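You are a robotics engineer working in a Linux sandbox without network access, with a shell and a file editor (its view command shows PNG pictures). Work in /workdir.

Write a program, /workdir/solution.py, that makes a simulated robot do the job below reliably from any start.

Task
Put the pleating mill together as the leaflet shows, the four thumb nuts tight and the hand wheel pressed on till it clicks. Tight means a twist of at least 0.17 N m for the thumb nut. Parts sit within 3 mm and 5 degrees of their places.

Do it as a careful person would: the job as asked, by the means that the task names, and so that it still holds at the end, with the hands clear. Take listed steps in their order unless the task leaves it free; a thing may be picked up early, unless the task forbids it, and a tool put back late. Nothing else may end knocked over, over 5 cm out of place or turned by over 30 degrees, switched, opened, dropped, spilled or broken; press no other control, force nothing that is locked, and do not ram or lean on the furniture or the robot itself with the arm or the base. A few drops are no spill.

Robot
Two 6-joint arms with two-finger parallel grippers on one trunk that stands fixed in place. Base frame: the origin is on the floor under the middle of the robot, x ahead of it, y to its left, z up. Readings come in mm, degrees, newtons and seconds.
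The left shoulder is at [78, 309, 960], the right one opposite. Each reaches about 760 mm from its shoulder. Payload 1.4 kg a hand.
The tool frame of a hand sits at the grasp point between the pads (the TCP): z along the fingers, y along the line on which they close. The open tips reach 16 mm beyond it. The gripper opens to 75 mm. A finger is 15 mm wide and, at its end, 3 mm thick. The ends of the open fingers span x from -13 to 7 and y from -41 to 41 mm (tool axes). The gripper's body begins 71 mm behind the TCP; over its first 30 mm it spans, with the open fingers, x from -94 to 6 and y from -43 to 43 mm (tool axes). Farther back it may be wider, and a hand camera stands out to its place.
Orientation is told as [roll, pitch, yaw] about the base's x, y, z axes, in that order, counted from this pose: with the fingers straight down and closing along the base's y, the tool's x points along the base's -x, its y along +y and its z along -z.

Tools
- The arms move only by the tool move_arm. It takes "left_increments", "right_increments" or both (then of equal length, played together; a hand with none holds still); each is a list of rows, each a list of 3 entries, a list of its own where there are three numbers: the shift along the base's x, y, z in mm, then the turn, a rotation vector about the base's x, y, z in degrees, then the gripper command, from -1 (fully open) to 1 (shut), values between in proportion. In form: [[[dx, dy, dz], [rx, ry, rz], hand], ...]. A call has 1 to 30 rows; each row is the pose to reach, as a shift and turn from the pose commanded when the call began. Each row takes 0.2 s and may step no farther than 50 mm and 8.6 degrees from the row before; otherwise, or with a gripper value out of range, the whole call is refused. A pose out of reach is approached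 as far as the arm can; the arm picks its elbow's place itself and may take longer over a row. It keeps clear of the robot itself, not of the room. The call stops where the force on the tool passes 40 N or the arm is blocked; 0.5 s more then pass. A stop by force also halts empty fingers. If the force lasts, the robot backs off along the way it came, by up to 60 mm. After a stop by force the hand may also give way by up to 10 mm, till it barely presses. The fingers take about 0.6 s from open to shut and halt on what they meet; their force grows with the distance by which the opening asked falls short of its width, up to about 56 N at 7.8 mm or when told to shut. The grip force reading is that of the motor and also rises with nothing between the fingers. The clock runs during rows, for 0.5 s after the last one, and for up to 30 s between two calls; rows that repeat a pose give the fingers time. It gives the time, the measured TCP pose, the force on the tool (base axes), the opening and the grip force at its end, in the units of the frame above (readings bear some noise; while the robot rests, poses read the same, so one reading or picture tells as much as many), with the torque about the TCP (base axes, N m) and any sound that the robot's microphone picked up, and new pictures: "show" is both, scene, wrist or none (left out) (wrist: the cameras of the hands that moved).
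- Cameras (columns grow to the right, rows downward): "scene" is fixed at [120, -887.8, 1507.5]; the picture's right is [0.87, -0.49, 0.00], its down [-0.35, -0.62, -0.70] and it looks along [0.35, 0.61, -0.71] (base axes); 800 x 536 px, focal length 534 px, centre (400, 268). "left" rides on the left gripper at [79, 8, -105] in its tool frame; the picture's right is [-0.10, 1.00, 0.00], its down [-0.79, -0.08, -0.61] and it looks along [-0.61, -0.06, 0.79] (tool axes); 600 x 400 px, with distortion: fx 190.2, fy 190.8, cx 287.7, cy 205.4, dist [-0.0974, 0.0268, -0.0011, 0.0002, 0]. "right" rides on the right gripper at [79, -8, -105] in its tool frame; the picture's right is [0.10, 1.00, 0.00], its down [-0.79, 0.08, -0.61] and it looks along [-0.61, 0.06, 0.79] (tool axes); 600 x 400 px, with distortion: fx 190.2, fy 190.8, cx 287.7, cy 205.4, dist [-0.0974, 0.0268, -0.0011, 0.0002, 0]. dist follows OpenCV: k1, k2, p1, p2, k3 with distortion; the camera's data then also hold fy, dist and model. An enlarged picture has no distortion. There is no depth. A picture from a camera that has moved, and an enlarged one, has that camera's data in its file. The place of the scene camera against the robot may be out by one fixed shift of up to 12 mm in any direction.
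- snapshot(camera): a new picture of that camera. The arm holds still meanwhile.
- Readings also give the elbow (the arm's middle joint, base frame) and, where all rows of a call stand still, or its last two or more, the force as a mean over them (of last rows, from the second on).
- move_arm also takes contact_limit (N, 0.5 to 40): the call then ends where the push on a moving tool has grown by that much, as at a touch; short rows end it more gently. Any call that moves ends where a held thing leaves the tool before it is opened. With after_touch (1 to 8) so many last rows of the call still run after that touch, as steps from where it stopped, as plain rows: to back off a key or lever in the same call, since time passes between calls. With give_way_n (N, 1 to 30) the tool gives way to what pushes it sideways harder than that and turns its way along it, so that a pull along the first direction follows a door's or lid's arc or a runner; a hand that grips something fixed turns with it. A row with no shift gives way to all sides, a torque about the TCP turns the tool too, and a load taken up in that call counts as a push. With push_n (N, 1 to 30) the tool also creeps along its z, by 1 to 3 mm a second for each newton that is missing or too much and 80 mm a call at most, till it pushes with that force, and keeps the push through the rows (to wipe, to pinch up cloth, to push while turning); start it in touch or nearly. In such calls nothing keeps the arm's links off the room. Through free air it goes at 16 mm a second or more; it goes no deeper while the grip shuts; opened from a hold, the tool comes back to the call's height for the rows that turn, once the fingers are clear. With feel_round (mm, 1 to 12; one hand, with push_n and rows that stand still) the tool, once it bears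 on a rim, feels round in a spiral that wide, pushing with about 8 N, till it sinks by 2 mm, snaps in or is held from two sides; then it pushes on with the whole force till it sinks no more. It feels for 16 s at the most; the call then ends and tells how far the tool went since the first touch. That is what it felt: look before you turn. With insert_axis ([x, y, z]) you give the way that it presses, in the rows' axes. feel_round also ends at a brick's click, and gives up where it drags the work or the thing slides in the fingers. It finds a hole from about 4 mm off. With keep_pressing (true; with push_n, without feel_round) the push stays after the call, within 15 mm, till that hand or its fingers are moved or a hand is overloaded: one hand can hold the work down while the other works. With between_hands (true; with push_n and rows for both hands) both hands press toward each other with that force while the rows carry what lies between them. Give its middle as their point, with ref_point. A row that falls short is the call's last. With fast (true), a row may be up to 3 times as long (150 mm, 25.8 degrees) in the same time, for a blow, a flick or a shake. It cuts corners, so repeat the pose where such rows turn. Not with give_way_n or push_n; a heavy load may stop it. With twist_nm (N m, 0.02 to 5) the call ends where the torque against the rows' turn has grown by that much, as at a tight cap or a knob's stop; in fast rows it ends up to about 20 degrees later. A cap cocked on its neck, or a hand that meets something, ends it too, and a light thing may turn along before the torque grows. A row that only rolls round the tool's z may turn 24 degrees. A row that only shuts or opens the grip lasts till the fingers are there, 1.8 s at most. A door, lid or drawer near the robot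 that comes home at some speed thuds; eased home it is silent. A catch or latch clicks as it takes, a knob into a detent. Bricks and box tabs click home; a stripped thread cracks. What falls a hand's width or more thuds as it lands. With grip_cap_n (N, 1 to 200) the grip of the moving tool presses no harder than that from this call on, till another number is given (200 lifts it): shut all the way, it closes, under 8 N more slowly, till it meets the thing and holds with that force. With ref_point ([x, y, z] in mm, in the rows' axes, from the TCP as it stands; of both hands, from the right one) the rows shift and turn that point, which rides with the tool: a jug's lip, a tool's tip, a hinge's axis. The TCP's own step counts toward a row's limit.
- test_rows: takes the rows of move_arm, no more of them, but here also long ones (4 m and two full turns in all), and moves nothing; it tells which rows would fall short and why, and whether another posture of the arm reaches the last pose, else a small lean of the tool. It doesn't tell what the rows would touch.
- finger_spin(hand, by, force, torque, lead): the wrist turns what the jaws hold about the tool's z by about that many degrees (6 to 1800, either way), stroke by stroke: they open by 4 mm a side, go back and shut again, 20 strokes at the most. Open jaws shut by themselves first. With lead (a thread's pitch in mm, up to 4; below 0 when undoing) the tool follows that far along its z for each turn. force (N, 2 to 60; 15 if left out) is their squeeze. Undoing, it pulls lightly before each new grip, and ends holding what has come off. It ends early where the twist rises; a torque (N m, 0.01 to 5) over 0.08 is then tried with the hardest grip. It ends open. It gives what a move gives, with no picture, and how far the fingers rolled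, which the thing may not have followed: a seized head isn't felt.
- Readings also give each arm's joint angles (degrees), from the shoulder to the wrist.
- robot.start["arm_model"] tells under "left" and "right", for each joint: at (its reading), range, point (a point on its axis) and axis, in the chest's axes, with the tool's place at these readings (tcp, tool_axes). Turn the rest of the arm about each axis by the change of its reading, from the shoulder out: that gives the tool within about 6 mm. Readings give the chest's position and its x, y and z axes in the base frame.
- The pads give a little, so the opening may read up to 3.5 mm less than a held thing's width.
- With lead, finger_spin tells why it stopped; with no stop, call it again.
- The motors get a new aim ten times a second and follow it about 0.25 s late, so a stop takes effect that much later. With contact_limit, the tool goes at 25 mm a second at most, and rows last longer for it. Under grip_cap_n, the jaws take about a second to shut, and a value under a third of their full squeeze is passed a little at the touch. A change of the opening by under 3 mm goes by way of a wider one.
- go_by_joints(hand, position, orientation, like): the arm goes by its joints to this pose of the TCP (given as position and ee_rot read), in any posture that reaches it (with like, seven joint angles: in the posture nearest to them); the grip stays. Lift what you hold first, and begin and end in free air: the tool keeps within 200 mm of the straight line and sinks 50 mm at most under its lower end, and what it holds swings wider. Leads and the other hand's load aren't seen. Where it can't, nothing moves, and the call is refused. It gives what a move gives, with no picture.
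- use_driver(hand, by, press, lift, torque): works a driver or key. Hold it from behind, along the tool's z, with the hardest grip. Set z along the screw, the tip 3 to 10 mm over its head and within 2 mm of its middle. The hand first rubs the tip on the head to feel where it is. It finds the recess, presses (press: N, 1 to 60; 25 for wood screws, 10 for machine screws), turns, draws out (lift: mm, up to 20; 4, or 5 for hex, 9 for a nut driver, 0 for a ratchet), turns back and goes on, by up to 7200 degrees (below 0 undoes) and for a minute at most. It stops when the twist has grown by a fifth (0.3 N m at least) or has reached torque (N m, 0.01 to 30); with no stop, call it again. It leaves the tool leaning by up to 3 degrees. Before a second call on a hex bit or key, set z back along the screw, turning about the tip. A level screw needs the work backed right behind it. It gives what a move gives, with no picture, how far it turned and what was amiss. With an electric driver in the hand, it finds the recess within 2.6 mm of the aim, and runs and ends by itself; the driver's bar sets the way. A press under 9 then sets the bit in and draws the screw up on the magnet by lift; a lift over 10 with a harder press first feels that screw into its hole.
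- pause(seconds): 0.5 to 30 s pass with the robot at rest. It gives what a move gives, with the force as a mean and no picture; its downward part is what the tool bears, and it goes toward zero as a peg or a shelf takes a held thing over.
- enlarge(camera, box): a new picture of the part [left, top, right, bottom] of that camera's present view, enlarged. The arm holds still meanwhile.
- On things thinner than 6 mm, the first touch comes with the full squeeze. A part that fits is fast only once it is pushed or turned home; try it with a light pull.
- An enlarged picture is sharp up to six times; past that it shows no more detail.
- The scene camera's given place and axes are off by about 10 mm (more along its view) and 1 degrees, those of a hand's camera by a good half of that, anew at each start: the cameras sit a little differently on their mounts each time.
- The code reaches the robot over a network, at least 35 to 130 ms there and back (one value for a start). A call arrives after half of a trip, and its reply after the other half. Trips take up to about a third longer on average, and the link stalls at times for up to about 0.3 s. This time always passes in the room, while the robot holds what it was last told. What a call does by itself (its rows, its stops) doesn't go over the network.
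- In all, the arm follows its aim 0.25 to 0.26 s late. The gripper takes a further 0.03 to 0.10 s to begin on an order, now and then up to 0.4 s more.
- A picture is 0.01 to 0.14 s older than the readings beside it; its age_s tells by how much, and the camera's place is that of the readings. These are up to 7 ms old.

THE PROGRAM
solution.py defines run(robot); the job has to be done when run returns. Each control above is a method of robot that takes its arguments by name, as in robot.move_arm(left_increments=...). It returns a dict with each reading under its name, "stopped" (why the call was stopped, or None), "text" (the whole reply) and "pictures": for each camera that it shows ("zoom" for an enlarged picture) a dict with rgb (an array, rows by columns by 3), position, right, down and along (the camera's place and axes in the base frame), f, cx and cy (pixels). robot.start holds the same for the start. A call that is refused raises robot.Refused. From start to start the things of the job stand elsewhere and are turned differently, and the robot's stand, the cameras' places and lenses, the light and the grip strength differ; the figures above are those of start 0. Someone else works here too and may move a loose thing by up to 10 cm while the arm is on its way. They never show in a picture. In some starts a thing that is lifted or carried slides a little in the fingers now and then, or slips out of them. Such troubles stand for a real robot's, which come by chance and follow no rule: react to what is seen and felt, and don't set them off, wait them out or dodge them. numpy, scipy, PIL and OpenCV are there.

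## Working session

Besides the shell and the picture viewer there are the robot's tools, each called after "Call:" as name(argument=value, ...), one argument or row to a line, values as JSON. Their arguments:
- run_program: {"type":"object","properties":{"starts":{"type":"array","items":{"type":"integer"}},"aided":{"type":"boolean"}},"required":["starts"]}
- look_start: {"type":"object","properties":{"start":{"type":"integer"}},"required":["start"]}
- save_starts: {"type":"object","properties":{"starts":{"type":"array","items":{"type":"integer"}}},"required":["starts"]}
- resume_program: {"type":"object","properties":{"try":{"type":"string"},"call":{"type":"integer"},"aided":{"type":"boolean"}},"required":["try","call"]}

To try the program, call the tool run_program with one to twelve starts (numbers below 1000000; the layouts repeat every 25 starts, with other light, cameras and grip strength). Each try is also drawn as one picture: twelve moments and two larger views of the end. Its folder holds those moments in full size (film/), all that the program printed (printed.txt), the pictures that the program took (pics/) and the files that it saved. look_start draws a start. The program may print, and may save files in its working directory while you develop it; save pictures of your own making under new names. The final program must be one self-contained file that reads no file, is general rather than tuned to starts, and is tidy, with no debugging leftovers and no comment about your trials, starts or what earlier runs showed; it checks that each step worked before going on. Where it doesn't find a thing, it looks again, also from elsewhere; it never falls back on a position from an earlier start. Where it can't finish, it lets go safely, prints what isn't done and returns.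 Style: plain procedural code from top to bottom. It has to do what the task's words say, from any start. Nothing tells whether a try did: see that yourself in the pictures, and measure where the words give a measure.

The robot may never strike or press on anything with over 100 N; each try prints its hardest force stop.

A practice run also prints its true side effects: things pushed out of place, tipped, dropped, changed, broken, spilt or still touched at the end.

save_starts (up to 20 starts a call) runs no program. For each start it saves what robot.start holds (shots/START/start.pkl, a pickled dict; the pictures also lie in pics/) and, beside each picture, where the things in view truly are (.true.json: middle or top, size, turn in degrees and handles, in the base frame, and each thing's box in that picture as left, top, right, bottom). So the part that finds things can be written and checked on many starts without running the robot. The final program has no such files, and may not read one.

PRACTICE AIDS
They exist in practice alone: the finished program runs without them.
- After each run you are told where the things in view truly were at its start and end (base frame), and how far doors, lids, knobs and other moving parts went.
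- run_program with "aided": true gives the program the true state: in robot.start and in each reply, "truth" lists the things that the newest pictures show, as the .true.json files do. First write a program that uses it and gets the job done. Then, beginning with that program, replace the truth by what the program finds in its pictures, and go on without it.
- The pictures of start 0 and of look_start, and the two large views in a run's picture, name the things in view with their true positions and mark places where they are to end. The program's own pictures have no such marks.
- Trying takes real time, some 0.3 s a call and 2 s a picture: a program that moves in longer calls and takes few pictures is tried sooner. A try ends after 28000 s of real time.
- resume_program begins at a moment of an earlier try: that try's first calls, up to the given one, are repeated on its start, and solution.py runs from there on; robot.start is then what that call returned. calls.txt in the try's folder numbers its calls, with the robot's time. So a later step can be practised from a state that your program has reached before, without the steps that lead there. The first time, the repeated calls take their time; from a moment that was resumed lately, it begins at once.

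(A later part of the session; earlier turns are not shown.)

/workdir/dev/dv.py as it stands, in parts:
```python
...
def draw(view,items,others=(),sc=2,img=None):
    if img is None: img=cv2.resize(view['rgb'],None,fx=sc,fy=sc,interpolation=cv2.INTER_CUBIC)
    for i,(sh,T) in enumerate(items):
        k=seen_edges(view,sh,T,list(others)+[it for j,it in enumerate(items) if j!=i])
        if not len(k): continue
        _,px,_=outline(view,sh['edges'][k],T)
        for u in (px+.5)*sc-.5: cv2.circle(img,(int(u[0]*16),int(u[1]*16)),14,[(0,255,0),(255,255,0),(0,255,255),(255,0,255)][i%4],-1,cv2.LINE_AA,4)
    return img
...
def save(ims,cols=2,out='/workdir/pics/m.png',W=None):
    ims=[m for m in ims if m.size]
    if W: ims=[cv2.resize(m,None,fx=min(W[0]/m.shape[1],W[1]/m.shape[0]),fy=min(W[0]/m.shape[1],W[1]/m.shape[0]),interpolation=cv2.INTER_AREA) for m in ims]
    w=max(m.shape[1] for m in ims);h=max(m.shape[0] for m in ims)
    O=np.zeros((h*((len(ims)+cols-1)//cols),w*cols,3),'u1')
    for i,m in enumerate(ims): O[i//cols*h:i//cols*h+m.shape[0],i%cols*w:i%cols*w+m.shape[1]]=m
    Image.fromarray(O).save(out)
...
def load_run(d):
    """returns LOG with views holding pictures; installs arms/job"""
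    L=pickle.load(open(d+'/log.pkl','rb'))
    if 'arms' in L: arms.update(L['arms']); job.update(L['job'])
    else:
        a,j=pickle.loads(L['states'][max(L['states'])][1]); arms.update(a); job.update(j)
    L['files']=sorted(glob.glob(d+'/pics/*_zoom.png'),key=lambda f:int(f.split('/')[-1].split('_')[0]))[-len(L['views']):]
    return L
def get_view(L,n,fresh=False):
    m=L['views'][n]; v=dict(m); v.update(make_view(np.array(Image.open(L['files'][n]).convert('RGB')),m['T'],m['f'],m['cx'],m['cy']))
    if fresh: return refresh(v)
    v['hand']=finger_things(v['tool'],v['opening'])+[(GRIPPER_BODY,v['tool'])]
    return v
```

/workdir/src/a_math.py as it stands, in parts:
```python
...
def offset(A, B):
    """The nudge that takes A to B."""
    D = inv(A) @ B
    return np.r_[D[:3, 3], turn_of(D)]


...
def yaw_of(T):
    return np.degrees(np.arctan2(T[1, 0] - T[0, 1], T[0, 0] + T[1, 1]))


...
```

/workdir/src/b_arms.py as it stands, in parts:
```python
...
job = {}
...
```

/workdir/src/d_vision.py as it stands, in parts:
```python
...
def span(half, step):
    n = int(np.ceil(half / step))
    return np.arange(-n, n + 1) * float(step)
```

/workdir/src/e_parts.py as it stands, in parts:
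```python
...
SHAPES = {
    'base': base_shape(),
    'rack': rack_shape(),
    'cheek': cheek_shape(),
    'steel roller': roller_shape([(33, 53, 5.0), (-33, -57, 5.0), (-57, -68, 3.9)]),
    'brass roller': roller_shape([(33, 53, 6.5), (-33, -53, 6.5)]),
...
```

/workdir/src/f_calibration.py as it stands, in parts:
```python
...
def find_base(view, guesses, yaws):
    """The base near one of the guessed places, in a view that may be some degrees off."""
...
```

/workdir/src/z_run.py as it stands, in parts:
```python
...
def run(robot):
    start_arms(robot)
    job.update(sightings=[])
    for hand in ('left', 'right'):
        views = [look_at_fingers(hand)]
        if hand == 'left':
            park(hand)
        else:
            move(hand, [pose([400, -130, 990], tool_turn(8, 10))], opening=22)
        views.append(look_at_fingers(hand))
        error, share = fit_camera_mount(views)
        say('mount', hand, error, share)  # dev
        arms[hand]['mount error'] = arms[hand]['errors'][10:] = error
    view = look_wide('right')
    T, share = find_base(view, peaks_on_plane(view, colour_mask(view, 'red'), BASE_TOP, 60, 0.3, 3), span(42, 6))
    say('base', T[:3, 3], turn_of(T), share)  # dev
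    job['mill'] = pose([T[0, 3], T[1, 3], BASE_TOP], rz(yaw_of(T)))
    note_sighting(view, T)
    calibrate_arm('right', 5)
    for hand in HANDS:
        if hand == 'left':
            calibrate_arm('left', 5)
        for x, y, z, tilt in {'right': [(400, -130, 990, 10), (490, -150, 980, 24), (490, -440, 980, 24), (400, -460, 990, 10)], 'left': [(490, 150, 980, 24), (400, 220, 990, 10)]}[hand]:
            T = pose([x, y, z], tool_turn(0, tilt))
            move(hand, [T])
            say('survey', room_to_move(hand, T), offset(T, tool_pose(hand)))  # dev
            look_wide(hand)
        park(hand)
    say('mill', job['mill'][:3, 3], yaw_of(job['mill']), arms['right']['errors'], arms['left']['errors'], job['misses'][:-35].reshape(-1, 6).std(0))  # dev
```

Call:
run_program(
  starts=[25,26,27,28,29,30,31,32,33,34,35,36],
  aided=true,
)

```text
start 25: the program ran to its end; ended at 86 s after 47 calls; force stops 0; side effects: none; picture: runs/012_start25/film.png
truly, at the start (base frame, mm): steel roller middle [501.0, -353.0, 743.0], turned -16.0 degrees; brass roller middle [557.0, -366.0, 745.0], turned -21.0 degrees; slotted cheek middle [637.0, -11.0, 749.0], turned -7.0 degrees; pressure bar middle [405.0, 146.0, 726.0], turned -106.0 degrees; side guide middle [538.0, 26.0, 728.0], turned 81.0 degrees; slotted cheek middle [667.0, -287.0, 749.0], turned -125.0 degrees; pressure bar middle [534.0, 195.0, 726.0], turned 101.0 degrees; side guide middle [496.0, -46.0, 728.0], turned 127.0 degrees; feed block middle [630.0, 142.0, 738.0], turned 72.0 degrees; catch tray middle [523.0, -493.0, 731.0], turned 77.0 degrees; top plate middle [452.0, -626.0, 732.0], turned -73.0 degrees; die spring middle [386.0, 17.0, 730.0], turned -152.0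 degrees; die spring middle [403.0, 99.0, 730.0], turned -146.0 degrees; die spring middle [427.0, -217.0, 730.0], turned 162.0 degrees; die spring middle [453.0, 198.0, 730.0], turned 54.0 degrees; hand wheel middle [445.0, -323.0, 747.0], turned 91.0 degrees
truly, at the end (base frame, mm): steel roller middle [501.0, -353.0, 743.0], turned -16.0 degrees; brass roller middle [557.0, -366.0, 745.0], turned -21.0 degrees; slotted cheek middle [637.0, -11.0, 749.0], turned -7.0 degrees; pressure bar middle [405.0, 146.0, 726.0], turned -106.0 degrees; side guide middle [538.0, 26.0, 728.0], turned 81.0 degrees; slotted cheek middle [667.0, -287.0, 749.0], turned -125.0 degrees; pressure bar middle [534.0, 195.0, 726.0], turned 101.0 degrees; side guide middle [496.0, -46.0, 728.0], turned 127.0 degrees; feed block middle [630.0, 142.0, 738.0], turned 72.0 degrees; catch tray middle [523.0, -493.0, 731.0], turned 77.0 degrees; top plate middle [452.0, -626.0, 732.0], turned -73.0 degrees; die spring middle [386.0, 17.0, 730.0], turned -152.0 degrees; die spring middle [403.0, 99.0, 730.0], turned -146.0 degrees; die spring middle [427.0, -217.0, 730.0], turned 162.0 degrees; die spring middle [453.0, 198.0, 730.0], turned 54.0 degrees; hand wheel middle [445.0, -323.0, 747.0], turned 91.0 degrees
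wall 138 cpu 19 views 24

start 26: the program ran to its end; ended at 93 s after 55 calls; force stops 0; side effects: none; picture: runs/012_start26/film.png
truly, at the start (base frame, mm): steel roller middle [614.0, -340.0, 743.0], turned 14.0 degrees; brass roller middle [669.0, -325.0, 745.0], turned 9.0 degrees; slotted cheek middle [578.0, 142.0, 749.0], turned -101.0 degrees; pressure bar middle [653.0, -207.0, 726.0], turned -144.0 degrees; side guide middle [477.0, -11.0, 728.0], turned -95.0 degrees; slotted cheek middle [370.0, -134.0, 749.0], turned 102.0 degrees; pressure bar middle [552.0, -43.0, 726.0], turned 108.0 degrees; side guide middle [435.0, 48.0, 728.0], turned 134.0 degrees; feed block middle [657.0, 24.0, 738.0], turned -115.0 degrees; catch tray middle [535.0, -470.0, 731.0], turned -92.0 degrees; top plate middle [447.0, -583.0, 732.0], turned -103.0 degrees; die spring middle [532.0, 62.0, 730.0], turned -128.0 degrees; die spring middle [497.0, 224.0, 730.0], turned -172.0 degrees; die spring middle [341.0, -240.0, 730.0], turned -82.0 degrees; die spring middle [332.0, -77.0, 730.0], turned 60.0 degrees; hand wheel middle [550.0, -342.0, 747.0], turned 120.0 degrees
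truly, at the end (base frame, mm): steel roller middle [614.0, -340.0, 743.0], turned 14.0 degrees; brass roller middle [669.0, -325.0, 745.0], turned 9.0 degrees; slotted cheek middle [578.0, 142.0, 749.0], turned -101.0 degrees; pressure bar middle [653.0, -207.0, 726.0], turned -144.0 degrees; side guide middle [477.0, -11.0, 728.0], turned -95.0 degrees; slotted cheek middle [370.0, -134.0, 749.0], turned 102.0 degrees; pressure bar middle [552.0, -43.0, 726.0], turned 108.0 degrees; side guide middle [435.0, 48.0, 728.0], turned 134.0 degrees; feed block middle [657.0, 24.0, 738.0], turned -115.0 degrees; catch tray middle [535.0, -470.0, 731.0], turned -92.0 degrees; top plate middle [447.0, -583.0, 732.0], turned -103.0 degrees; die spring middle [532.0, 62.0, 730.0], turned -128.0 degrees; die spring middle [497.0, 224.0, 730.0], turned -172.0 degrees; die spring middle [341.0, -240.0, 730.0], turned -82.0 degrees; die spring middle [332.0, -77.0, 730.0], turned 60.0 degrees; hand wheel middle [550.0, -342.0, 747.0], turned 120.0 degrees
wall 141 cpu 20 views 28

start 27: the program ran to its end; ended at 117 s after 67 calls; force stops 0; side effects: none; picture: runs/012_start27/film.png
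truly, at the start (base frame, mm): steel roller middle [556.0, -385.0, 743.0], turned 9.0 degrees; brass roller middle [612.0, -373.0, 745.0], turned 4.0 degrees; slotted cheek middle [357.0, -249.0, 749.0], turned -86.0 degrees; pressure bar middle [346.0, -162.0, 726.0], turned 47.0 degrees; side guide middle [626.0, -6.0, 728.0], turned 20.0 degrees; slotted cheek middle [393.0, -62.0, 749.0], turned 60.0 degrees; pressure bar middle [703.0, -88.0, 726.0], turned 16.0 degrees; side guide middle [477.0, 208.0, 728.0], turned -123.0 degrees; feed block middle [479.0, 35.0, 738.0], turned -139.0 degrees; catch tray middle [602.0, -589.0, 731.0], turned 78.0 degrees; top plate middle [410.0, -562.0, 732.0], turned -28.0 degrees; die spring middle [455.0, -36.0, 730.0], turned 98.0 degrees; die spring middle [527.0, 102.0, 730.0], turned 115.0 degrees; die spring middle [382.0, 5.0, 730.0], turned 175.0 degrees; die spring middle [340.0, 88.0, 730.0], turned -164.0 degrees; hand wheel middle [493.0, -382.0, 747.0], turned 115.0 degrees
truly, at the end (base frame, mm): steel roller middle [556.0, -385.0, 743.0], turned 9.0 degrees; brass roller middle [612.0, -373.0, 745.0], turned 4.0 degrees; slotted cheek middle [357.0, -249.0, 749.0], turned -86.0 degrees; pressure bar middle [346.0, -162.0, 726.0], turned 47.0 degrees; side guide middle [626.0, -6.0, 728.0], turned 20.0 degrees; slotted cheek middle [393.0, -62.0, 749.0], turned 60.0 degrees; pressure bar middle [703.0, -88.0, 726.0], turned 16.0 degrees; side guide middle [477.0, 208.0, 728.0], turned -123.0 degrees; feed block middle [479.0, 35.0, 738.0], turned -139.0 degrees; catch tray middle [602.0, -589.0, 731.0], turned 78.0 degrees; top plate middle [410.0, -562.0, 732.0], turned -28.0 degrees; die spring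 middle [455.0, -36.0, 730.0], turned 98.0 degrees; die spring middle [527.0, 102.0, 730.0], turned 115.0 degrees; die spring middle [382.0, 5.0, 730.0], turned 175.0 degrees; die spring middle [340.0, 88.0, 730.0], turned -164.0 degrees; hand wheel middle [493.0, -382.0, 747.0], turned 115.0 degrees
wall 164 cpu 21 views 34

start 28: the program ran to its end; ended at 88 s after 45 calls; force stops 0; side effects: none; picture: runs/012_start28/film.png
truly, at the start (base frame, mm): steel roller middle [534.0, -268.0, 743.0], turned -9.0 degrees; brass roller middle [591.0, -275.0, 745.0], turned -14.0 degrees; slotted cheek middle [458.0, 289.0, 749.0], turned -67.0 degrees; pressure bar middle [476.0, 121.0, 726.0], turned 63.0 degrees; side guide middle [390.0, 231.0, 728.0], turned -87.0 degrees; slotted cheek middle [650.0, -109.0, 749.0], turned 121.0 degrees; pressure bar middle [576.0, 121.0, 726.0], turned -140.0 degrees; side guide middle [383.0, 156.0, 728.0], turned 178.0 degrees; feed block middle [636.0, 236.0, 738.0], turned -138.0 degrees; catch tray middle [681.0, -443.0, 731.0], turned 26.0 degrees; top plate middle [356.0, -126.0, 732.0], turned -9.0 degrees; die spring middle [458.0, 236.0, 730.0], turned 178.0 degrees; die spring middle [550.0, 37.0, 730.0], turned 26.0 degrees; die spring middle [453.0, 28.0, 730.0], turned -8.0 degrees; die spring middle [410.0, 49.0, 730.0], turned 127.0 degrees; hand wheel middle [475.0, -246.0, 747.0], turned 98.0 degrees
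truly, at the end (base frame, mm): steel roller middle [534.0, -268.0, 743.0], turned -9.0 degrees; brass roller middle [591.0, -275.0, 745.0], turned -14.0 degrees; slotted cheek middle [458.0, 289.0, 749.0], turned -67.0 degrees; pressure bar middle [476.0, 121.0, 726.0], turned 63.0 degrees; side guide middle [390.0, 231.0, 728.0], turned -87.0 degrees; slotted cheek middle [650.0, -109.0, 749.0], turned 121.0 degrees; pressure bar middle [576.0, 121.0, 726.0], turned -140.0 degrees; side guide middle [383.0, 156.0, 728.0], turned 178.0 degrees; feed block middle [636.0, 236.0, 738.0], turned -138.0 degrees; catch tray middle [681.0, -443.0, 731.0], turned 26.0 degrees; top plate middle [356.0, -126.0, 732.0], turned -9.0 degrees; die spring middle [458.0, 236.0, 730.0], turned 178.0 degrees; die spring middle [550.0, 37.0, 730.0], turned 26.0 degrees; die spring middle [453.0, 28.0, 730.0], turned -8.0 degrees; die spring middle [410.0, 49.0, 730.0], turned 127.0 degrees; hand wheel middle [475.0, -246.0, 747.0], turned 98.0 degrees
wall 139 cpu 20 views 23

start 29: the program ran to its end; ended at 91 s after 49 calls; force stops 0; side effects: none; picture: runs/012_start29/film.png
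truly, at the start (base frame, mm): steel roller middle [559.0, -219.0, 743.0], turned 6.0 degrees; brass roller middle [616.0, -211.0, 745.0], turned 1.0 degrees; slotted cheek middle [430.0, 259.0, 749.0], turned -82.0 degrees; pressure bar middle [433.0, 182.0, 726.0], turned 129.0 degrees; side guide middle [487.0, 322.0, 728.0], turned -118.0 degrees; slotted cheek middle [360.0, 14.0, 749.0], turned 106.0 degrees; pressure bar middle [610.0, 137.0, 726.0], turned 160.0 degrees; side guide middle [536.0, 205.0, 728.0], turned 15.0 degrees; feed block middle [596.0, 384.0, 738.0], turned 58.0 degrees; catch tray middle [644.0, -71.0, 731.0], turned 102.0 degrees; top plate middle [397.0, -276.0, 732.0], turned -177.0 degrees; die spring middle [436.0, 413.0, 730.0], turned -149.0 degrees; die spring middle [473.0, -93.0, 730.0], turned 159.0 degrees; die spring middle [708.0, 136.0, 730.0], turned -22.0 degrees; die spring middle [603.0, 205.0, 730.0], turned 70.0 degrees; hand wheel middle [496.0, -212.0, 747.0], turned 112.0 degrees
truly, at the end (base frame, mm): steel roller middle [559.0, -219.0, 743.0], turned 6.0 degrees; brass roller middle [616.0, -211.0, 745.0], turned 1.0 degrees; slotted cheek middle [430.0, 259.0, 749.0], turned -82.0 degrees; pressure bar middle [433.0, 182.0, 726.0], turned 129.0 degrees; side guide middle [487.0, 322.0, 728.0], turned -118.0 degrees; slotted cheek middle [360.0, 14.0, 749.0], turned 106.0 degrees; pressure bar middle [610.0, 137.0, 726.0], turned 160.0 degrees; side guide middle [536.0, 205.0, 728.0], turned 15.0 degrees; feed block middle [596.0, 384.0, 738.0], turned 58.0 degrees; catch tray middle [644.0, -71.0, 731.0], turned 102.0 degrees; top plate middle [397.0, -276.0, 732.0], turned -177.0 degrees; die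 spring middle [436.0, 413.0, 730.0], turned -149.0 degrees; die spring middle [473.0, -93.0, 730.0], turned 159.0 degrees; die spring middle [708.0, 136.0, 730.0], turned -22.0 degrees; die spring middle [603.0, 205.0, 730.0], turned 70.0 degrees; hand wheel middle [496.0, -212.0, 747.0], turned 112.0 degrees
wall 149 cpu 22 views 25

start 30: the program ran to its end; ended at 93 s after 51 calls; force stops 0; side effects: none; picture: runs/012_start30/film.png
truly, at the start (base frame, mm): steel roller middle [547.0, -386.0, 743.0], turned -14.0 degrees; brass roller middle [603.0, -398.0, 745.0], turned -19.0 degrees; slotted cheek middle [666.0, -57.0, 749.0], turned -180.0 degrees; pressure bar middle [556.0, 7.0, 726.0], turned -1.0 degrees; side guide middle [416.0, 218.0, 728.0], turned 173.0 degrees; slotted cheek middle [614.0, 68.0, 749.0], turned 91.0 degrees; pressure bar middle [499.0, 143.0, 726.0], turned -38.0 degrees; side guide middle [515.0, 249.0, 728.0], turned -26.0 degrees; feed block middle [597.0, 181.0, 738.0], turned -24.0 degrees; catch tray middle [551.0, -547.0, 731.0], turned 85.0 degrees; top plate middle [373.0, -540.0, 732.0], turned -97.0 degrees; die spring middle [459.0, -15.0, 730.0], turned -176.0 degrees; die spring middle [481.0, -260.0, 730.0], turned 101.0 degrees; die spring middle [354.0, 160.0, 730.0], turned -179.0 degrees; die spring middle [399.0, 60.0, 730.0], turned -59.0 degrees; hand wheel middle [490.0, -358.0, 747.0], turned 92.0 degrees
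truly, at the end (base frame, mm): steel roller middle [547.0, -386.0, 743.0], turned -14.0 degrees; brass roller middle [603.0, -398.0, 745.0], turned -19.0 degrees; slotted cheek middle [666.0, -57.0, 749.0], turned -180.0 degrees; pressure bar middle [556.0, 7.0, 726.0], turned -1.0 degrees; side guide middle [416.0, 218.0, 728.0], turned 173.0 degrees; slotted cheek middle [614.0, 68.0, 749.0], turned 91.0 degrees; pressure bar middle [499.0, 143.0, 726.0], turned -38.0 degrees; side guide middle [515.0, 249.0, 728.0], turned -26.0 degrees; feed block middle [597.0, 181.0, 738.0], turned -24.0 degrees; catch tray middle [551.0, -547.0, 731.0], turned 85.0 degrees; top plate middle [373.0, -540.0, 732.0], turned -97.0 degrees; die spring middle [459.0, -15.0, 730.0], turned -176.0 degrees; die spring middle [481.0, -260.0, 730.0], turned 101.0 degrees; die spring middle [354.0, 160.0, 730.0], turned -179.0 degrees; die spring middle [399.0, 60.0, 730.0], turned -59.0 degrees; hand wheel middle [490.0, -358.0, 747.0], turned 92.0 degrees
wall 145 cpu 20 views 26

start 31: the program ran to its end; ended at 84 s after 47 calls; force stops 0; side effects: none; picture: runs/012_start31/film.png
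truly, at the start (base frame, mm): steel roller middle [608.0, -275.0, 743.0], turned 25.0 degrees; brass roller middle [659.0, -249.0, 745.0], turned 20.0 degrees; slotted cheek middle [684.0, -45.0, 749.0], turned -135.0 degrees; pressure bar middle [526.0, 136.0, 726.0], turned 88.0 degrees; side guide middle [351.0, 258.0, 728.0], turned -85.0 degrees; slotted cheek middle [458.0, 56.0, 749.0], turned 167.0 degrees; pressure bar middle [356.0, 96.0, 726.0], turned 164.0 degrees; side guide middle [505.0, 81.0, 728.0], turned -167.0 degrees; feed block middle [655.0, 210.0, 738.0], turned -48.0 degrees; catch tray middle [585.0, -503.0, 731.0], turned -94.0 degrees; top plate middle [445.0, -546.0, 732.0], turned 53.0 degrees; die spring middle [510.0, 199.0, 730.0], turned 112.0 degrees; die spring middle [368.0, -134.0, 730.0], turned 125.0 degrees; die spring middle [577.0, 261.0, 730.0], turned 164.0 degrees; die spring middle [454.0, 210.0, 730.0], turned 29.0 degrees; hand wheel middle [547.0, -290.0, 747.0], turned 132.0 degrees
truly, at the end (base frame, mm): steel roller middle [608.0, -275.0, 743.0], turned 25.0 degrees; brass roller middle [659.0, -249.0, 745.0], turned 20.0 degrees; slotted cheek middle [684.0, -45.0, 749.0], turned -135.0 degrees; pressure bar middle [526.0, 136.0, 726.0], turned 88.0 degrees; side guide middle [351.0, 258.0, 728.0], turned -85.0 degrees; slotted cheek middle [458.0, 56.0, 749.0], turned 167.0 degrees; pressure bar middle [356.0, 96.0, 726.0], turned 164.0 degrees; side guide middle [505.0, 81.0, 728.0], turned -167.0 degrees; feed block middle [655.0, 210.0, 738.0], turned -48.0 degrees; catch tray middle [585.0, -503.0, 731.0], turned -94.0 degrees; top plate middle [445.0, -546.0, 732.0], turned 53.0 degrees; die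 spring middle [510.0, 199.0, 730.0], turned 112.0 degrees; die spring middle [368.0, -134.0, 730.0], turned 125.0 degrees; die spring middle [577.0, 261.0, 730.0], turned 164.0 degrees; die spring middle [454.0, 210.0, 730.0], turned 29.0 degrees; hand wheel middle [547.0, -290.0, 747.0], turned 132.0 degrees
wall 130 cpu 18 views 24

start 32: the program ran to its end; ended at 86 s after 49 calls; force stops 0; side effects: none; picture: runs/012_start32/film.png
truly, at the start (base frame, mm): steel roller middle [552.0, -288.0, 743.0], turned -12.0 degrees; brass roller middle [608.0, -298.0, 745.0], turned -17.0 degrees; slotted cheek middle [605.0, -54.0, 749.0], turned -9.0 degrees; pressure bar middle [692.0, 8.0, 726.0], turned -156.0 degrees; side guide middle [362.0, 163.0, 728.0], turned -15.0 degrees; slotted cheek middle [457.0, 212.0, 749.0], turned -153.0 degrees; pressure bar middle [672.0, -146.0, 726.0], turned -125.0 degrees; side guide middle [656.0, 173.0, 728.0], turned -105.0 degrees; feed block middle [627.0, 280.0, 738.0], turned 32.0 degrees; catch tray middle [381.0, -361.0, 731.0], turned 89.0 degrees; top plate middle [600.0, -473.0, 732.0], turned 96.0 degrees; die spring middle [400.0, 234.0, 730.0], turned 161.0 degrees; die spring middle [344.0, -187.0, 730.0], turned -9.0 degrees; die spring middle [513.0, 107.0, 730.0], turned -133.0 degrees; die spring middle [571.0, 156.0, 730.0], turned 100.0 degrees; hand wheel middle [494.0, -262.0, 747.0], turned 94.0 degrees
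truly, at the end (base frame, mm): steel roller middle [552.0, -288.0, 743.0], turned -12.0 degrees; brass roller middle [608.0, -298.0, 745.0], turned -17.0 degrees; slotted cheek middle [605.0, -54.0, 749.0], turned -9.0 degrees; pressure bar middle [692.0, 8.0, 726.0], turned -156.0 degrees; side guide middle [362.0, 163.0, 728.0], turned -15.0 degrees; slotted cheek middle [457.0, 212.0, 749.0], turned -153.0 degrees; pressure bar middle [672.0, -146.0, 726.0], turned -125.0 degrees; side guide middle [656.0, 173.0, 728.0], turned -105.0 degrees; feed block middle [627.0, 280.0, 738.0], turned 32.0 degrees; catch tray middle [381.0, -361.0, 731.0], turned 89.0 degrees; top plate middle [600.0, -473.0, 732.0], turned 96.0 degrees; die spring middle [400.0, 234.0, 730.0], turned 161.0 degrees; die spring middle [344.0, -187.0, 730.0], turned -9.0 degrees; die spring middle [513.0, 107.0, 730.0], turned -133.0 degrees; die spring middle [571.0, 156.0, 730.0], turned 100.0 degrees; hand wheel middle [494.0, -262.0, 747.0], turned 94.0 degrees
wall 139 cpu 20 views 25

start 33: the program ran to its end; ended at 86 s after 47 calls; force stops 0; side effects: none; picture: runs/012_start33/film.png
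truly, at the start (base frame, mm): steel roller middle [591.0, -322.0, 743.0], turned -5.0 degrees; brass roller middle [649.0, -325.0, 745.0], turned -10.0 degrees; slotted cheek middle [403.0, 87.0, 749.0], turned 39.0 degrees; pressure bar middle [403.0, 226.0, 726.0], turned 118.0 degrees; side guide middle [518.0, 261.0, 728.0], turned 170.0 degrees; slotted cheek middle [675.0, -70.0, 749.0], turned 27.0 degrees; pressure bar middle [336.0, 169.0, 726.0], turned -177.0 degrees; side guide middle [355.0, 296.0, 728.0], turned 14.0 degrees; feed block middle [598.0, 155.0, 738.0], turned -78.0 degrees; catch tray middle [590.0, -469.0, 731.0], turned 10.0 degrees; top plate middle [373.0, -405.0, 732.0], turned -116.0 degrees; die spring middle [444.0, -208.0, 730.0], turned 57.0 degrees; die spring middle [335.0, -133.0, 730.0], turned 125.0 degrees; die spring middle [584.0, 87.0, 730.0], turned -136.0 degrees; die spring middle [648.0, 3.0, 730.0], turned 160.0 degrees; hand wheel middle [531.0, -304.0, 747.0], turned 101.0 degrees
truly, at the end (base frame, mm): steel roller middle [591.0, -322.0, 743.0], turned -5.0 degrees; brass roller middle [649.0, -325.0, 745.0], turned -10.0 degrees; slotted cheek middle [403.0, 87.0, 749.0], turned 39.0 degrees; pressure bar middle [403.0, 226.0, 726.0], turned 118.0 degrees; side guide middle [518.0, 261.0, 728.0], turned 170.0 degrees; slotted cheek middle [675.0, -70.0, 749.0], turned 27.0 degrees; pressure bar middle [336.0, 169.0, 726.0], turned -177.0 degrees; side guide middle [355.0, 296.0, 728.0], turned 14.0 degrees; feed block middle [598.0, 155.0, 738.0], turned -78.0 degrees; catch tray middle [590.0, -469.0, 731.0], turned 10.0 degrees; top plate middle [373.0, -405.0, 732.0], turned -116.0 degrees; die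 spring middle [444.0, -208.0, 730.0], turned 57.0 degrees; die spring middle [335.0, -133.0, 730.0], turned 125.0 degrees; die spring middle [584.0, 87.0, 730.0], turned -136.0 degrees; die spring middle [648.0, 3.0, 730.0], turned 160.0 degrees; hand wheel middle [531.0, -304.0, 747.0], turned 101.0 degrees
wall 131 cpu 19 views 24

start 34: the program ran to its end; ended at 116 s after 81 calls; force stops 0; side effects: none; picture: runs/012_start34/film.png
truly, at the start (base frame, mm): steel roller middle [528.0, -317.0, 743.0], turned 21.0 degrees; brass roller middle [581.0, -294.0, 745.0], turned 16.0 degrees; slotted cheek middle [398.0, 153.0, 749.0], turned -169.0 degrees; pressure bar middle [489.0, 141.0, 726.0], turned -157.0 degrees; side guide middle [661.0, 40.0, 728.0], turned 66.0 degrees; slotted cheek middle [687.0, -149.0, 749.0], turned -111.0 degrees; pressure bar middle [539.0, 342.0, 726.0], turned -97.0 degrees; side guide middle [545.0, 226.0, 728.0], turned -96.0 degrees; feed block middle [671.0, 187.0, 738.0], turned -1.0 degrees; catch tray middle [400.0, -495.0, 731.0], turned -158.0 degrees; top plate middle [353.0, -325.0, 732.0], turned 100.0 degrees; die spring middle [440.0, 291.0, 730.0], turned -154.0 degrees; die spring middle [340.0, 59.0, 730.0], turned 118.0 degrees; die spring middle [648.0, -25.0, 730.0], turned 39.0 degrees; die spring middle [405.0, 289.0, 730.0], turned -113.0 degrees; hand wheel middle [465.0, -327.0, 747.0], turned 127.0 degrees
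truly, at the end (base frame, mm): steel roller middle [528.0, -317.0, 743.0], turned 21.0 degrees; brass roller middle [581.0, -294.0, 745.0], turned 16.0 degrees; slotted cheek middle [398.0, 153.0, 749.0], turned -169.0 degrees; pressure bar middle [489.0, 141.0, 726.0], turned -157.0 degrees; side guide middle [661.0, 40.0, 728.0], turned 66.0 degrees; slotted cheek middle [687.0, -149.0, 749.0], turned -111.0 degrees; pressure bar middle [539.0, 342.0, 726.0], turned -97.0 degrees; side guide middle [545.0, 226.0, 728.0], turned -96.0 degrees; feed block middle [671.0, 187.0, 738.0], turned -1.0 degrees; catch tray middle [400.0, -495.0, 731.0], turned -158.0 degrees; top plate middle [353.0, -325.0, 732.0], turned 100.0 degrees; die spring middle [440.0, 291.0, 730.0], turned -154.0 degrees; die spring middle [340.0, 59.0, 730.0], turned 118.0 degrees; die spring middle [648.0, -25.0, 730.0], turned 39.0 degrees; die spring middle [405.0, 289.0, 730.0], turned -113.0 degrees; hand wheel middle [465.0, -327.0, 747.0], turned 127.0 degrees
  ret = _var(a, axis=axis, dtype=dtype, out=out, ddof=ddof,
  arrmean = um.true_divide(arrmean, div, out=arrmean,
  ret = um.true_divide(
wall 183 cpu 17 views 41

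start 35: the program ran to its end; ended at 85 s after 43 calls; force stops 0; side effects: none; picture: runs/012_start35/film.png
truly, at the start (base frame, mm): steel roller middle [449.0, -244.0, 743.0], turned 7.0 degrees; brass roller middle [506.0, -234.0, 745.0], turned 2.0 degrees; slotted cheek middle [403.0, 16.0, 749.0], turned -71.0 degrees; pressure bar middle [663.0, 86.0, 726.0], turned 177.0 degrees; side guide middle [453.0, 110.0, 728.0], turned -164.0 degrees; slotted cheek middle [380.0, 146.0, 749.0], turned 167.0 degrees; pressure bar middle [465.0, 284.0, 726.0], turned -59.0 degrees; side guide middle [432.0, 215.0, 728.0], turned 145.0 degrees; feed block middle [664.0, 174.0, 738.0], turned -104.0 degrees; catch tray middle [673.0, -155.0, 731.0], turned 5.0 degrees; top plate middle [542.0, -418.0, 732.0], turned 110.0 degrees; die spring middle [542.0, 106.0, 730.0], turned -64.0 degrees; die spring middle [566.0, 183.0, 730.0], turned -19.0 degrees; die spring middle [378.0, -127.0, 730.0], turned 169.0 degrees; die spring middle [353.0, 72.0, 730.0], turned 123.0 degrees; hand wheel middle [386.0, -239.0, 747.0], turned 114.0 degrees
truly, at the end (base frame, mm): steel roller middle [449.0, -244.0, 743.0], turned 7.0 degrees; brass roller middle [506.0, -234.0, 745.0], turned 2.0 degrees; slotted cheek middle [403.0, 16.0, 749.0], turned -71.0 degrees; pressure bar middle [663.0, 86.0, 726.0], turned 177.0 degrees; side guide middle [453.0, 110.0, 728.0], turned -164.0 degrees; slotted cheek middle [380.0, 146.0, 749.0], turned 167.0 degrees; pressure bar middle [465.0, 284.0, 726.0], turned -59.0 degrees; side guide middle [432.0, 215.0, 728.0], turned 145.0 degrees; feed block middle [664.0, 174.0, 738.0], turned -104.0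 degrees; catch tray middle [673.0, -155.0, 731.0], turned 5.0 degrees; top plate middle [542.0, -418.0, 732.0], turned 110.0 degrees; die spring middle [542.0, 106.0, 730.0], turned -64.0 degrees; die spring middle [566.0, 183.0, 730.0], turned -19.0 degrees; die spring middle [378.0, -127.0, 730.0], turned 169.0 degrees; die spring middle [353.0, 72.0, 730.0], turned 123.0 degrees; hand wheel middle [386.0, -239.0, 747.0], turned 114.0 degrees
wall 132 cpu 20 views 22

start 36: the program ran to its end; ended at 99 s after 55 calls; force stops 0; side effects: none; picture: runs/012_start36/film.png
truly, at the start (base frame, mm): steel roller middle [542.0, -357.0, 743.0], turned 7.0 degrees; brass roller middle [599.0, -347.0, 745.0], turned 2.0 degrees; slotted cheek middle [560.0, 31.0, 749.0], turned -16.0 degrees; pressure bar middle [631.0, 53.0, 726.0], turned -10.0 degrees; side guide middle [618.0, 213.0, 728.0], turned -138.0 degrees; slotted cheek middle [710.0, 178.0, 749.0], turned 22.0 degrees; pressure bar middle [439.0, 147.0, 726.0], turned 62.0 degrees; side guide middle [422.0, 50.0, 728.0], turned 109.0 degrees; feed block middle [486.0, 269.0, 738.0], turned 30.0 degrees; catch tray middle [523.0, -244.0, 731.0], turned 96.0 degrees; top plate middle [541.0, -576.0, 732.0], turned -10.0 degrees; die spring middle [392.0, 88.0, 730.0], turned -100.0 degrees; die spring middle [514.0, 132.0, 730.0], turned -119.0 degrees; die spring middle [584.0, 134.0, 730.0], turned -165.0 degrees; die spring middle [437.0, -145.0, 730.0], turned -46.0 degrees; hand wheel middle [479.0, -351.0, 747.0], turned 113.0 degrees
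truly, at the end (base frame, mm): steel roller middle [542.0, -357.0, 743.0], turned 7.0 degrees; brass roller middle [599.0, -347.0, 745.0], turned 2.0 degrees; slotted cheek middle [560.0, 31.0, 749.0], turned -16.0 degrees; pressure bar middle [631.0, 53.0, 726.0], turned -10.0 degrees; side guide middle [618.0, 213.0, 728.0], turned -138.0 degrees; slotted cheek middle [710.0, 178.0, 749.0], turned 22.0 degrees; pressure bar middle [439.0, 147.0, 726.0], turned 62.0 degrees; side guide middle [422.0, 50.0, 728.0], turned 109.0 degrees; feed block middle [486.0, 269.0, 738.0], turned 30.0 degrees; catch tray middle [523.0, -244.0, 731.0], turned 96.0 degrees; top plate middle [541.0, -576.0, 732.0], turned -10.0 degrees; die spring middle [392.0, 88.0, 730.0], turned -100.0 degrees; die spring middle [514.0, 132.0, 730.0], turned -119.0 degrees; die spring middle [584.0, 134.0, 730.0], turned -165.0 degrees; die spring middle [437.0, -145.0, 730.0], turned -46.0 degrees; hand wheel middle [479.0, -351.0, 747.0], turned 113.0 degrees
wall 150 cpu 20 views 28
```

```bash
cd /workdir && for s in 27 34; do cut -c1-230 runs/012_start$s/say.txt; done; for s in 25 26 28 29 30 31 32 33 35 36; do grep -c drift runs/012_start$s/say.txt | tr '\n' ' '; grep -E "mount|base" runs/012_start$s/say.txt | awk '{printf "%s ", $NF}'; tail -1 runs/012_start$s/say.txt | sed 's/.*\] \[/[/'; done
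```

```text
   3 c3 v2 mount left [-7.39 -1.25  0.29 -0.6  -0.1  -0.15] 0.84
   7 c6 v4 mount right [-14.5   -4.4   10.54   0.68   0.28   0.35] 0.82
   7 c7 v5 base [ 518.79 -174.54  738.33] [-1.02 -2.3   2.85] 0.63
  11 c9 v6 sighting right 0.62 [-1.18 -4.36 -0.06 -0.6  -0.06 -0.42]
  15 c11 v7 sighting right 0.68 [-3.35  2.08 -0.17 -0.39  0.43  0.28]
  19 c13 v8 drift 0.26
  20 c15 v9 sighting right 0.58 [-1.01  0.19  1.26  0.49 -0.21 -0.14]
  27 c17 v10 sighting right 0.59 [-1.67 -1.31 -1.99 -0.43  0.21 -0.2 ]
  31 c19 v11 sighting right 0.59 [-0.66  1.74 -0.38  0.16  0.12  0.28]
  35 c20 v11 survey 9.91 [ 0.37 -0.05  1.02 -0.    0.03  0.09]
  35 c21 v12 drift 0.26
  38 c24 v13 survey 25.06 [-1.25 -0.27 -1.2  -0.04  0.05 -0.06]
  38 c25 v14 drift 0.33
  43 c28 v15 survey 25.72 [ 1.11 -0.97  2.93  0.2  -0.21  0.21]
  45 c30 v16 survey 10.50 [ 0.04  0.67 -0.18  0.01  0.24 -0.19]
  52 c34 v18 drift 0.46
  53 c36 v19 sighting left 0.29 [ 32.9  -70.12 -14.44  -7.67  -5.48   1.92]
  57 c38 v20 drift 0.49
  59 c40 v21 sighting left 0.26 [ 20.6  -75.99 -14.75  -8.65  -4.62   2.18]
  65 c42 v22 sighting left 0.22 [ 45.3  -64.79 -27.14 -11.98  -4.42   0.92]
  70 c44 v23 sighting left 0.15 [ 34.26 -20.19  -3.08   5.36  -8.17  10.2 ]
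  74 c46 v24 drift 0.43
  75 c48 v25 sighting left 0.68 [ 28.68 -34.87  27.17  -3.74  -4.37   1.27]
  83 c50 v26 drift 1.08
  85 c52 v27 sighting left 0.69 [-2.5   1.73  3.15  0.2  -0.32 -0.31]
  90 c54 v28 drift 0.41
  91 c56 v29 sighting left 0.71 [-0.08  0.56 -0.74 -0.16  0.05  0.13]
  97 c58 v30 sighting left 0.67 [-1.15  1.49 -0.07  0.44 -0.08  0.02]
 104 c60 v31 drift 0.62
 106 c62 v32 sighting left 0.71 [ 1.06  1.22  0.29 -0.43 -0.08  0.06]
 112 c63 v32 survey 29.63 [ 0.13 -0.4   1.87  0.2   0.13 -0.04]
 114 c65 v33 survey 18.11 [ 1.    0.07 -0.34  0.16  0.01  0.21]
 117 c67 v34 mill [ 495.66 -171.03  731.  ] 0.78 [ -0.11  -0.52   0.59   1.17  -1.96   2.18   0.02   0.02   0.23  -0.47 -13.51  -4.18  11.34   0.76   0.36   0.31] [-1.68  0.72  0.68  5.73 -0.59 -3.38  0.03 -0.04 -0.7   0.11 -7.39 
   2 c3 v2 mount left [ 2.69  0.39  7.67 -0.1  -0.19 -0.2 ] 0.85
   5 c6 v4 mount right [-4.69  0.72 11.82  0.37  0.27  0.82] 0.89
   5 c7 v5 base [ 324.48 -346.64  723.26] [-5.85 -0.21  8.74] 0.78
  10 c9 v6 sighting right 0.17 [ 58.23 -10.84 -34.     2.21  -0.66   0.78]
  12 c11 v7 sighting right 0.17 [ 57.56  -7.76 -32.52   2.81  -2.04   1.39]
  14 c13 v8 sighting right 0.17 [ 58.18  -7.31 -34.99   2.42  -3.38   0.96]
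  15 c15 v9 sighting right 0.17 [ 58.32  -7.35 -35.03   2.45  -3.37   0.98]
  17 c17 v10 sighting right 0.17 [ 58.21  -7.31 -34.95   2.42  -3.32   0.99]
  20 c19 v11 drift 0.29
  22 c21 v12 sighting right 0.17 [ 65.24  10.24 -31.38   3.53  -1.22   2.66]
  24 c23 v13 drift 0.57
  26 c25 v14 sighting right 0.19 [ 64.4    6.8  -20.58   1.96   0.31   2.13]
  29 c27 v15 drift 0.27
  30 c29 v16 sighting right 0.16 [ 10.07  -1.29 -28.82   4.84  -6.63   0.4 ]
  36 c31 v17 sighting right 0.14 [ 38.17 -18.83 -38.12  -1.3   -2.37  -0.45]
  39 c33 v18 sighting right 0.18 [ 60.54 -24.74 -26.64  -0.23  -3.62   0.82]
  42 c34 v18 survey 11.44 [-0.57 -0.21  1.74 -0.23 -0.29 -0.09]
  44 c36 v19 survey 26.59 [-1.38 -0.08  0.1  -0.04 -0.06 -0.07]
  47 c38 v20 survey 27.26 [ 1.02 -0.97  0.12  0.03  0.01 -0.03]
  49 c40 v21 survey 12.03 [ 0.18  1.51  0.38 -0.21 -0.01 -0.04]
  56 c44 v23 drift 0.28
  57 c46 v24 sighting left 0.10 [ -2.4  -41.44  -3.4   -1.26   0.26   1.49]
  62 c48 v25 drift 0.28
  63 c50 v26 sighting left 0.11 [  4.38 -26.55  10.18  -0.09   5.96   4.15]
  68 c52 v27 drift 1.04
  69 c54 v28 sighting left 0.10 [ -4.74 -60.42  -9.02  -3.69  -2.68  -2.82]
  72 c56 v29 drift 0.53
  74 c58 v30 sighting left 0.12 [-10.26 -46.    11.26   0.21   3.67  -0.62]
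  79 c60 v31 sighting left 0.09 [  9.56 -41.71  -2.27  -1.61  -0.15   3.51]
  86 c62 v32 drift 0.32
  87 c64 v33 sighting left 0.12 [ -6.44 -69.07  -7.43  -9.82  -2.46  -2.53]
  91 c66 v34 drift 0.57
  92 c68 v35 sighting left 0.10 [ -6.81 -47.66   6.54  -4.79   0.37   0.47]
  97 c70 v36 sighting left 0.09 [ 19.82 -52.59  -4.26  -4.48  -1.16   1.06]
 103 c72 v37 drift 0.65
 104 c74 v38 sighting left 0.08 [-12.35 -36.72   4.15  -2.63   4.2    6.49]
 106 c76 v39 sighting left 0.12 [-11.67 -46.17  12.57  -2.63   2.73   0.73]
 111 c77 v39 survey 23.89 [ 0.81  0.5  -1.13  0.06 -0.    0.37]
 114 c79 v40 survey 12.37 [ 0.27  0.4  -0.76 -0.09  0.1  -0.49]
 116 c81 v41 mill [ 305.86 -308.38  731.  ] 8.71 [-0.04 -2.95 -1.25  2.7  -5.37  1.   -0.04 -0.02  0.01  0.   -4.69  0.72 11.78  0.36  0.28  0.82] [ 0.    0.    0.    0.    0.    0.    0.    0.    0.    0.    2.69  0.39  7.67 -0.1
3 0.86 0.84 0.64 [1.1  1.22 1.62 1.33 0.91 0.82]
7 0.86 0.87 0.67 [0.62 0.99 0.94 0.82 0.44 0.74]
2 0.82 0.88 0.66 [0.49 1.51 1.85 1.17 0.48 0.74]
4 0.90 0.90 0.61 [0.96 1.31 1.56 1.22 0.84 0.94]
5 0.83 0.84 0.59 [0.87 1.34 1.49 1.39 0.42 0.97]
3 0.85 0.91 0.61 [1.08 1.57 1.14 0.73 0.43 0.87]
4 0.75 0.85 0.61 [0.82 1.2  1.32 1.06 0.39 0.82]
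3 0.85 0.90 0.72 [0.69 0.96 1.17 0.92 0.32 0.88]
1 0.79 0.88 0.71 [1.12 1.34 1.76 1.13 0.43 0.98]
6 0.75 0.90 0.67 [4.29 1.55 1.57 1.22 0.37 0.92]
```

```bash
cd /workdir && cat > /tmp/a.py <<'E'
exec(open('dev/dv.py').read())
L=load_run('runs/012_start34'); a=get_view(L,4)['rgb']
L=load_run('runs/012_start27'); b=get_view(L,18)['rgb']
L=load_run('runs/012_start36'); c=get_view(L,4)['rgb']; print(job['misses'][:-35].reshape(-1,6))
save([a,b,c],3)
E
python /tmp/a.py; cut -c1-200 runs/012_start36/say.txt | grep -v survey
```

```text
[[-2.72 -2.02 -0.97 -0.51  0.22 -0.85]
 [ 0.51 -1.19 -1.2  -0.56  0.24  0.17]
 [14.17  1.02  1.83  0.34 -0.05 -1.3 ]
 [ 0.62  3.31 -2.76 -2.19  0.16  0.72]
 [-0.54  1.34  2.82 -3.18  0.49  0.5 ]
 [-1.45 -1.01  2.18 -0.67 -0.14 -0.7 ]
 [-0.53 -2.16 -0.94  0.02  0.41 -0.98]
 [ 0.42 -0.26  0.27  0.72 -0.63 -0.03]
 [-0.55  1.23 -0.02  0.3  -0.36  1.65]
 [ 0.34 -0.03  0.81 -0.84  0.66  1.34]
 [ 0.36  0.27  0.16  1.27 -0.2  -0.37]]
   3 c3 v2 mount left [ 4.22 -3.24 -8.41  0.57 -0.26  0.02] 0.75
   6 c6 v4 mount right [ 7.15  1.08 -8.47  0.11 -0.03 -0.44] 0.90
   6 c7 v5 base [ 583.71 -101.33  757.2 ] [ 2.39 -6.92  2.24] 0.67
  10 c9 v6 drift 0.36
  12 c11 v7 sighting right 0.65 [-1.47 -8.63  1.51 -0.61 -3.55 -0.3 ]
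  16 c13 v8 drift 0.34
  18 c15 v9 sighting right 0.62 [ 9.88  0.54  3.87  0.17 -0.18 -0.06]
  23 c17 v10 drift 0.51
  25 c19 v11 sighting right 0.60 [-1.65  4.49 -2.29 -0.29 -0.37  0.15]
  28 c21 v12 drift 0.28
  30 c23 v13 sighting right 0.63 [-0.73  2.13  3.87 -0.5  -0.23 -0.  ]
  37 c25 v14 sighting right 0.63 [-1.25 -1.01  1.84 -0.01 -0.   -0.02]
  41 c27 v15 drift 0.28
  56 c38 v20 drift 0.48
  57 c40 v21 sighting left 0.56 [28.4   3.55 -4.02  1.88 -0.13 -0.71]
  63 c42 v22 sighting left 0.57 [ 7.31  0.63 -1.37  1.13  0.53  0.16]
  71 c44 v23 sighting left 0.56 [ 0.46  2.18  0.87 -0.02 -0.23  0.4 ]
  76 c46 v24 sighting left 0.21 [ 0.02  4.67  1.81 -0.71  1.85 -1.07]
  81 c48 v25 sighting left 0.51 [ 0.24 -0.14  1.23 -0.19  0.11  0.21]
  88 c50 v26 sighting left 0.54 [ 0.24  0.44  0.21  0.28 -0.03 -0.07]
  99 c55 v28 mill [ 537.67 -154.03  731.  ] -3.29 [-3.21  0.31  0.4   6.77 -0.51  2.49  0.05 -0.09  0.47 -0.14  8.28  0.99 -5.57 -0.02 -0.14 -0.41] [ 2.25 -1.16  1.26 -1.39 -1.58  0.48  0.04 -0.03 -0.
```

View /workdir/pics/m.png

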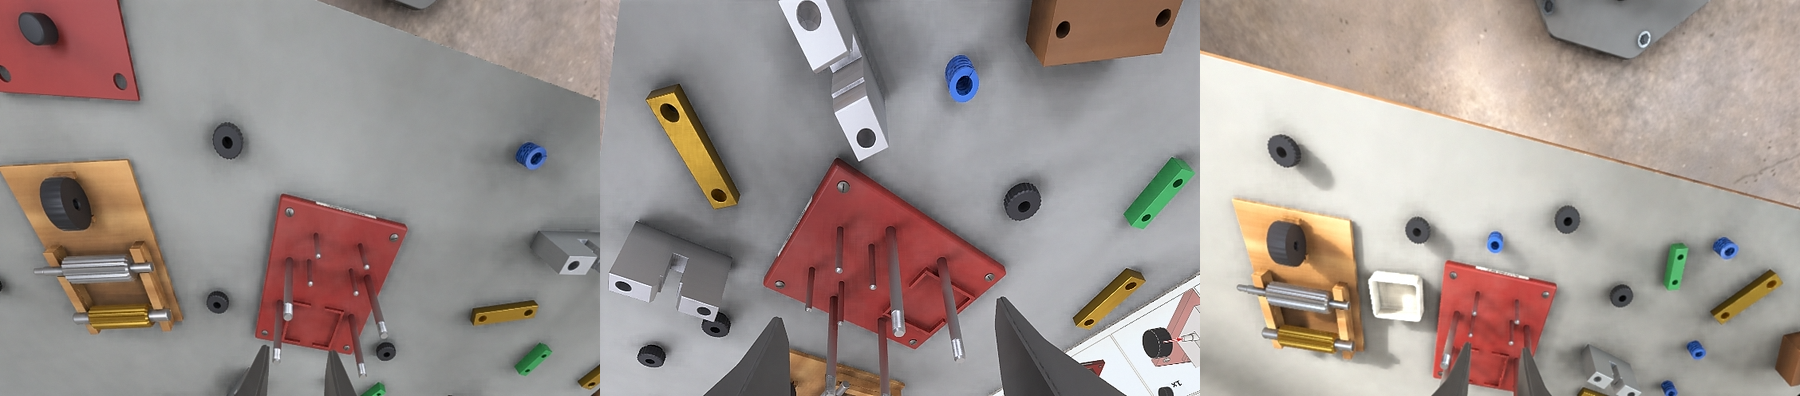

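```bash
cd /workdir && cat > /tmp/a.py <<'E'
exec(open('dev/dv.py').read())
L=load_run('runs/012_start36')
v=get_view(L,8,True); T=v['T']@job['sightings'][2][2]
v7=get_view(L,7,True)
for n in range(4,14): print(n,L['views'][n]['joints'],L['views'][n]['drift'],L['views'][n]['t'])
print(offset(job['mill'],T), offset(job['mill'],find_base(v7,[job['mill'][:3,3]],yaw_of(job['mill'])+span(3,3))[0]))
save([draw(v,[(SHAPES['base'],T)],sc=1.5),draw(v,[(SHAPES['base'],job['mill'])],sc=1.5)],2)
E
python /tmp/a.py
```

```text
4 [26.   25.15 70.65 74.54 93.02 17.82] 0.017161650119646765 6.0
5 [21.56 20.05 90.69 40.97 90.7   1.3 ] 0.36182606740638334 10.1
6 [21.57 20.03 90.72 40.96 90.7   1.31] 0.33722813413835695 11.6
7 [ 4.18 51.68 42.88 71.62 70.1  44.19] 0.3351193001626953 16.1
8 [ 4.23 51.61 41.71 71.9  70.12 44.22] 0.0606212565936346 17.6
9 [ 36.57  50.17  43.87  71.5  110.54 -19.51] 0.5071511753003435 23.2
10 [ 36.57  50.17  43.87  71.49 110.54 -19.51] 0.46732313428999817 24.7
11 [ 42.07  11.43 122.99   7.48 117.56 -53.74] 0.2810363993961289 28.3
12 [ 42.07  11.43 122.99   7.49 117.56 -53.74] 0.20413786088229813 29.8
13 [  0.3   11.89 119.56   9.43  65.13  50.51] 0.1503680949597026 36.6
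[ 7.09  0.51  0.92  0.05 -0.01 -0.18] [24.94  1.2  15.38  0.23 -3.25 -0.27]
```

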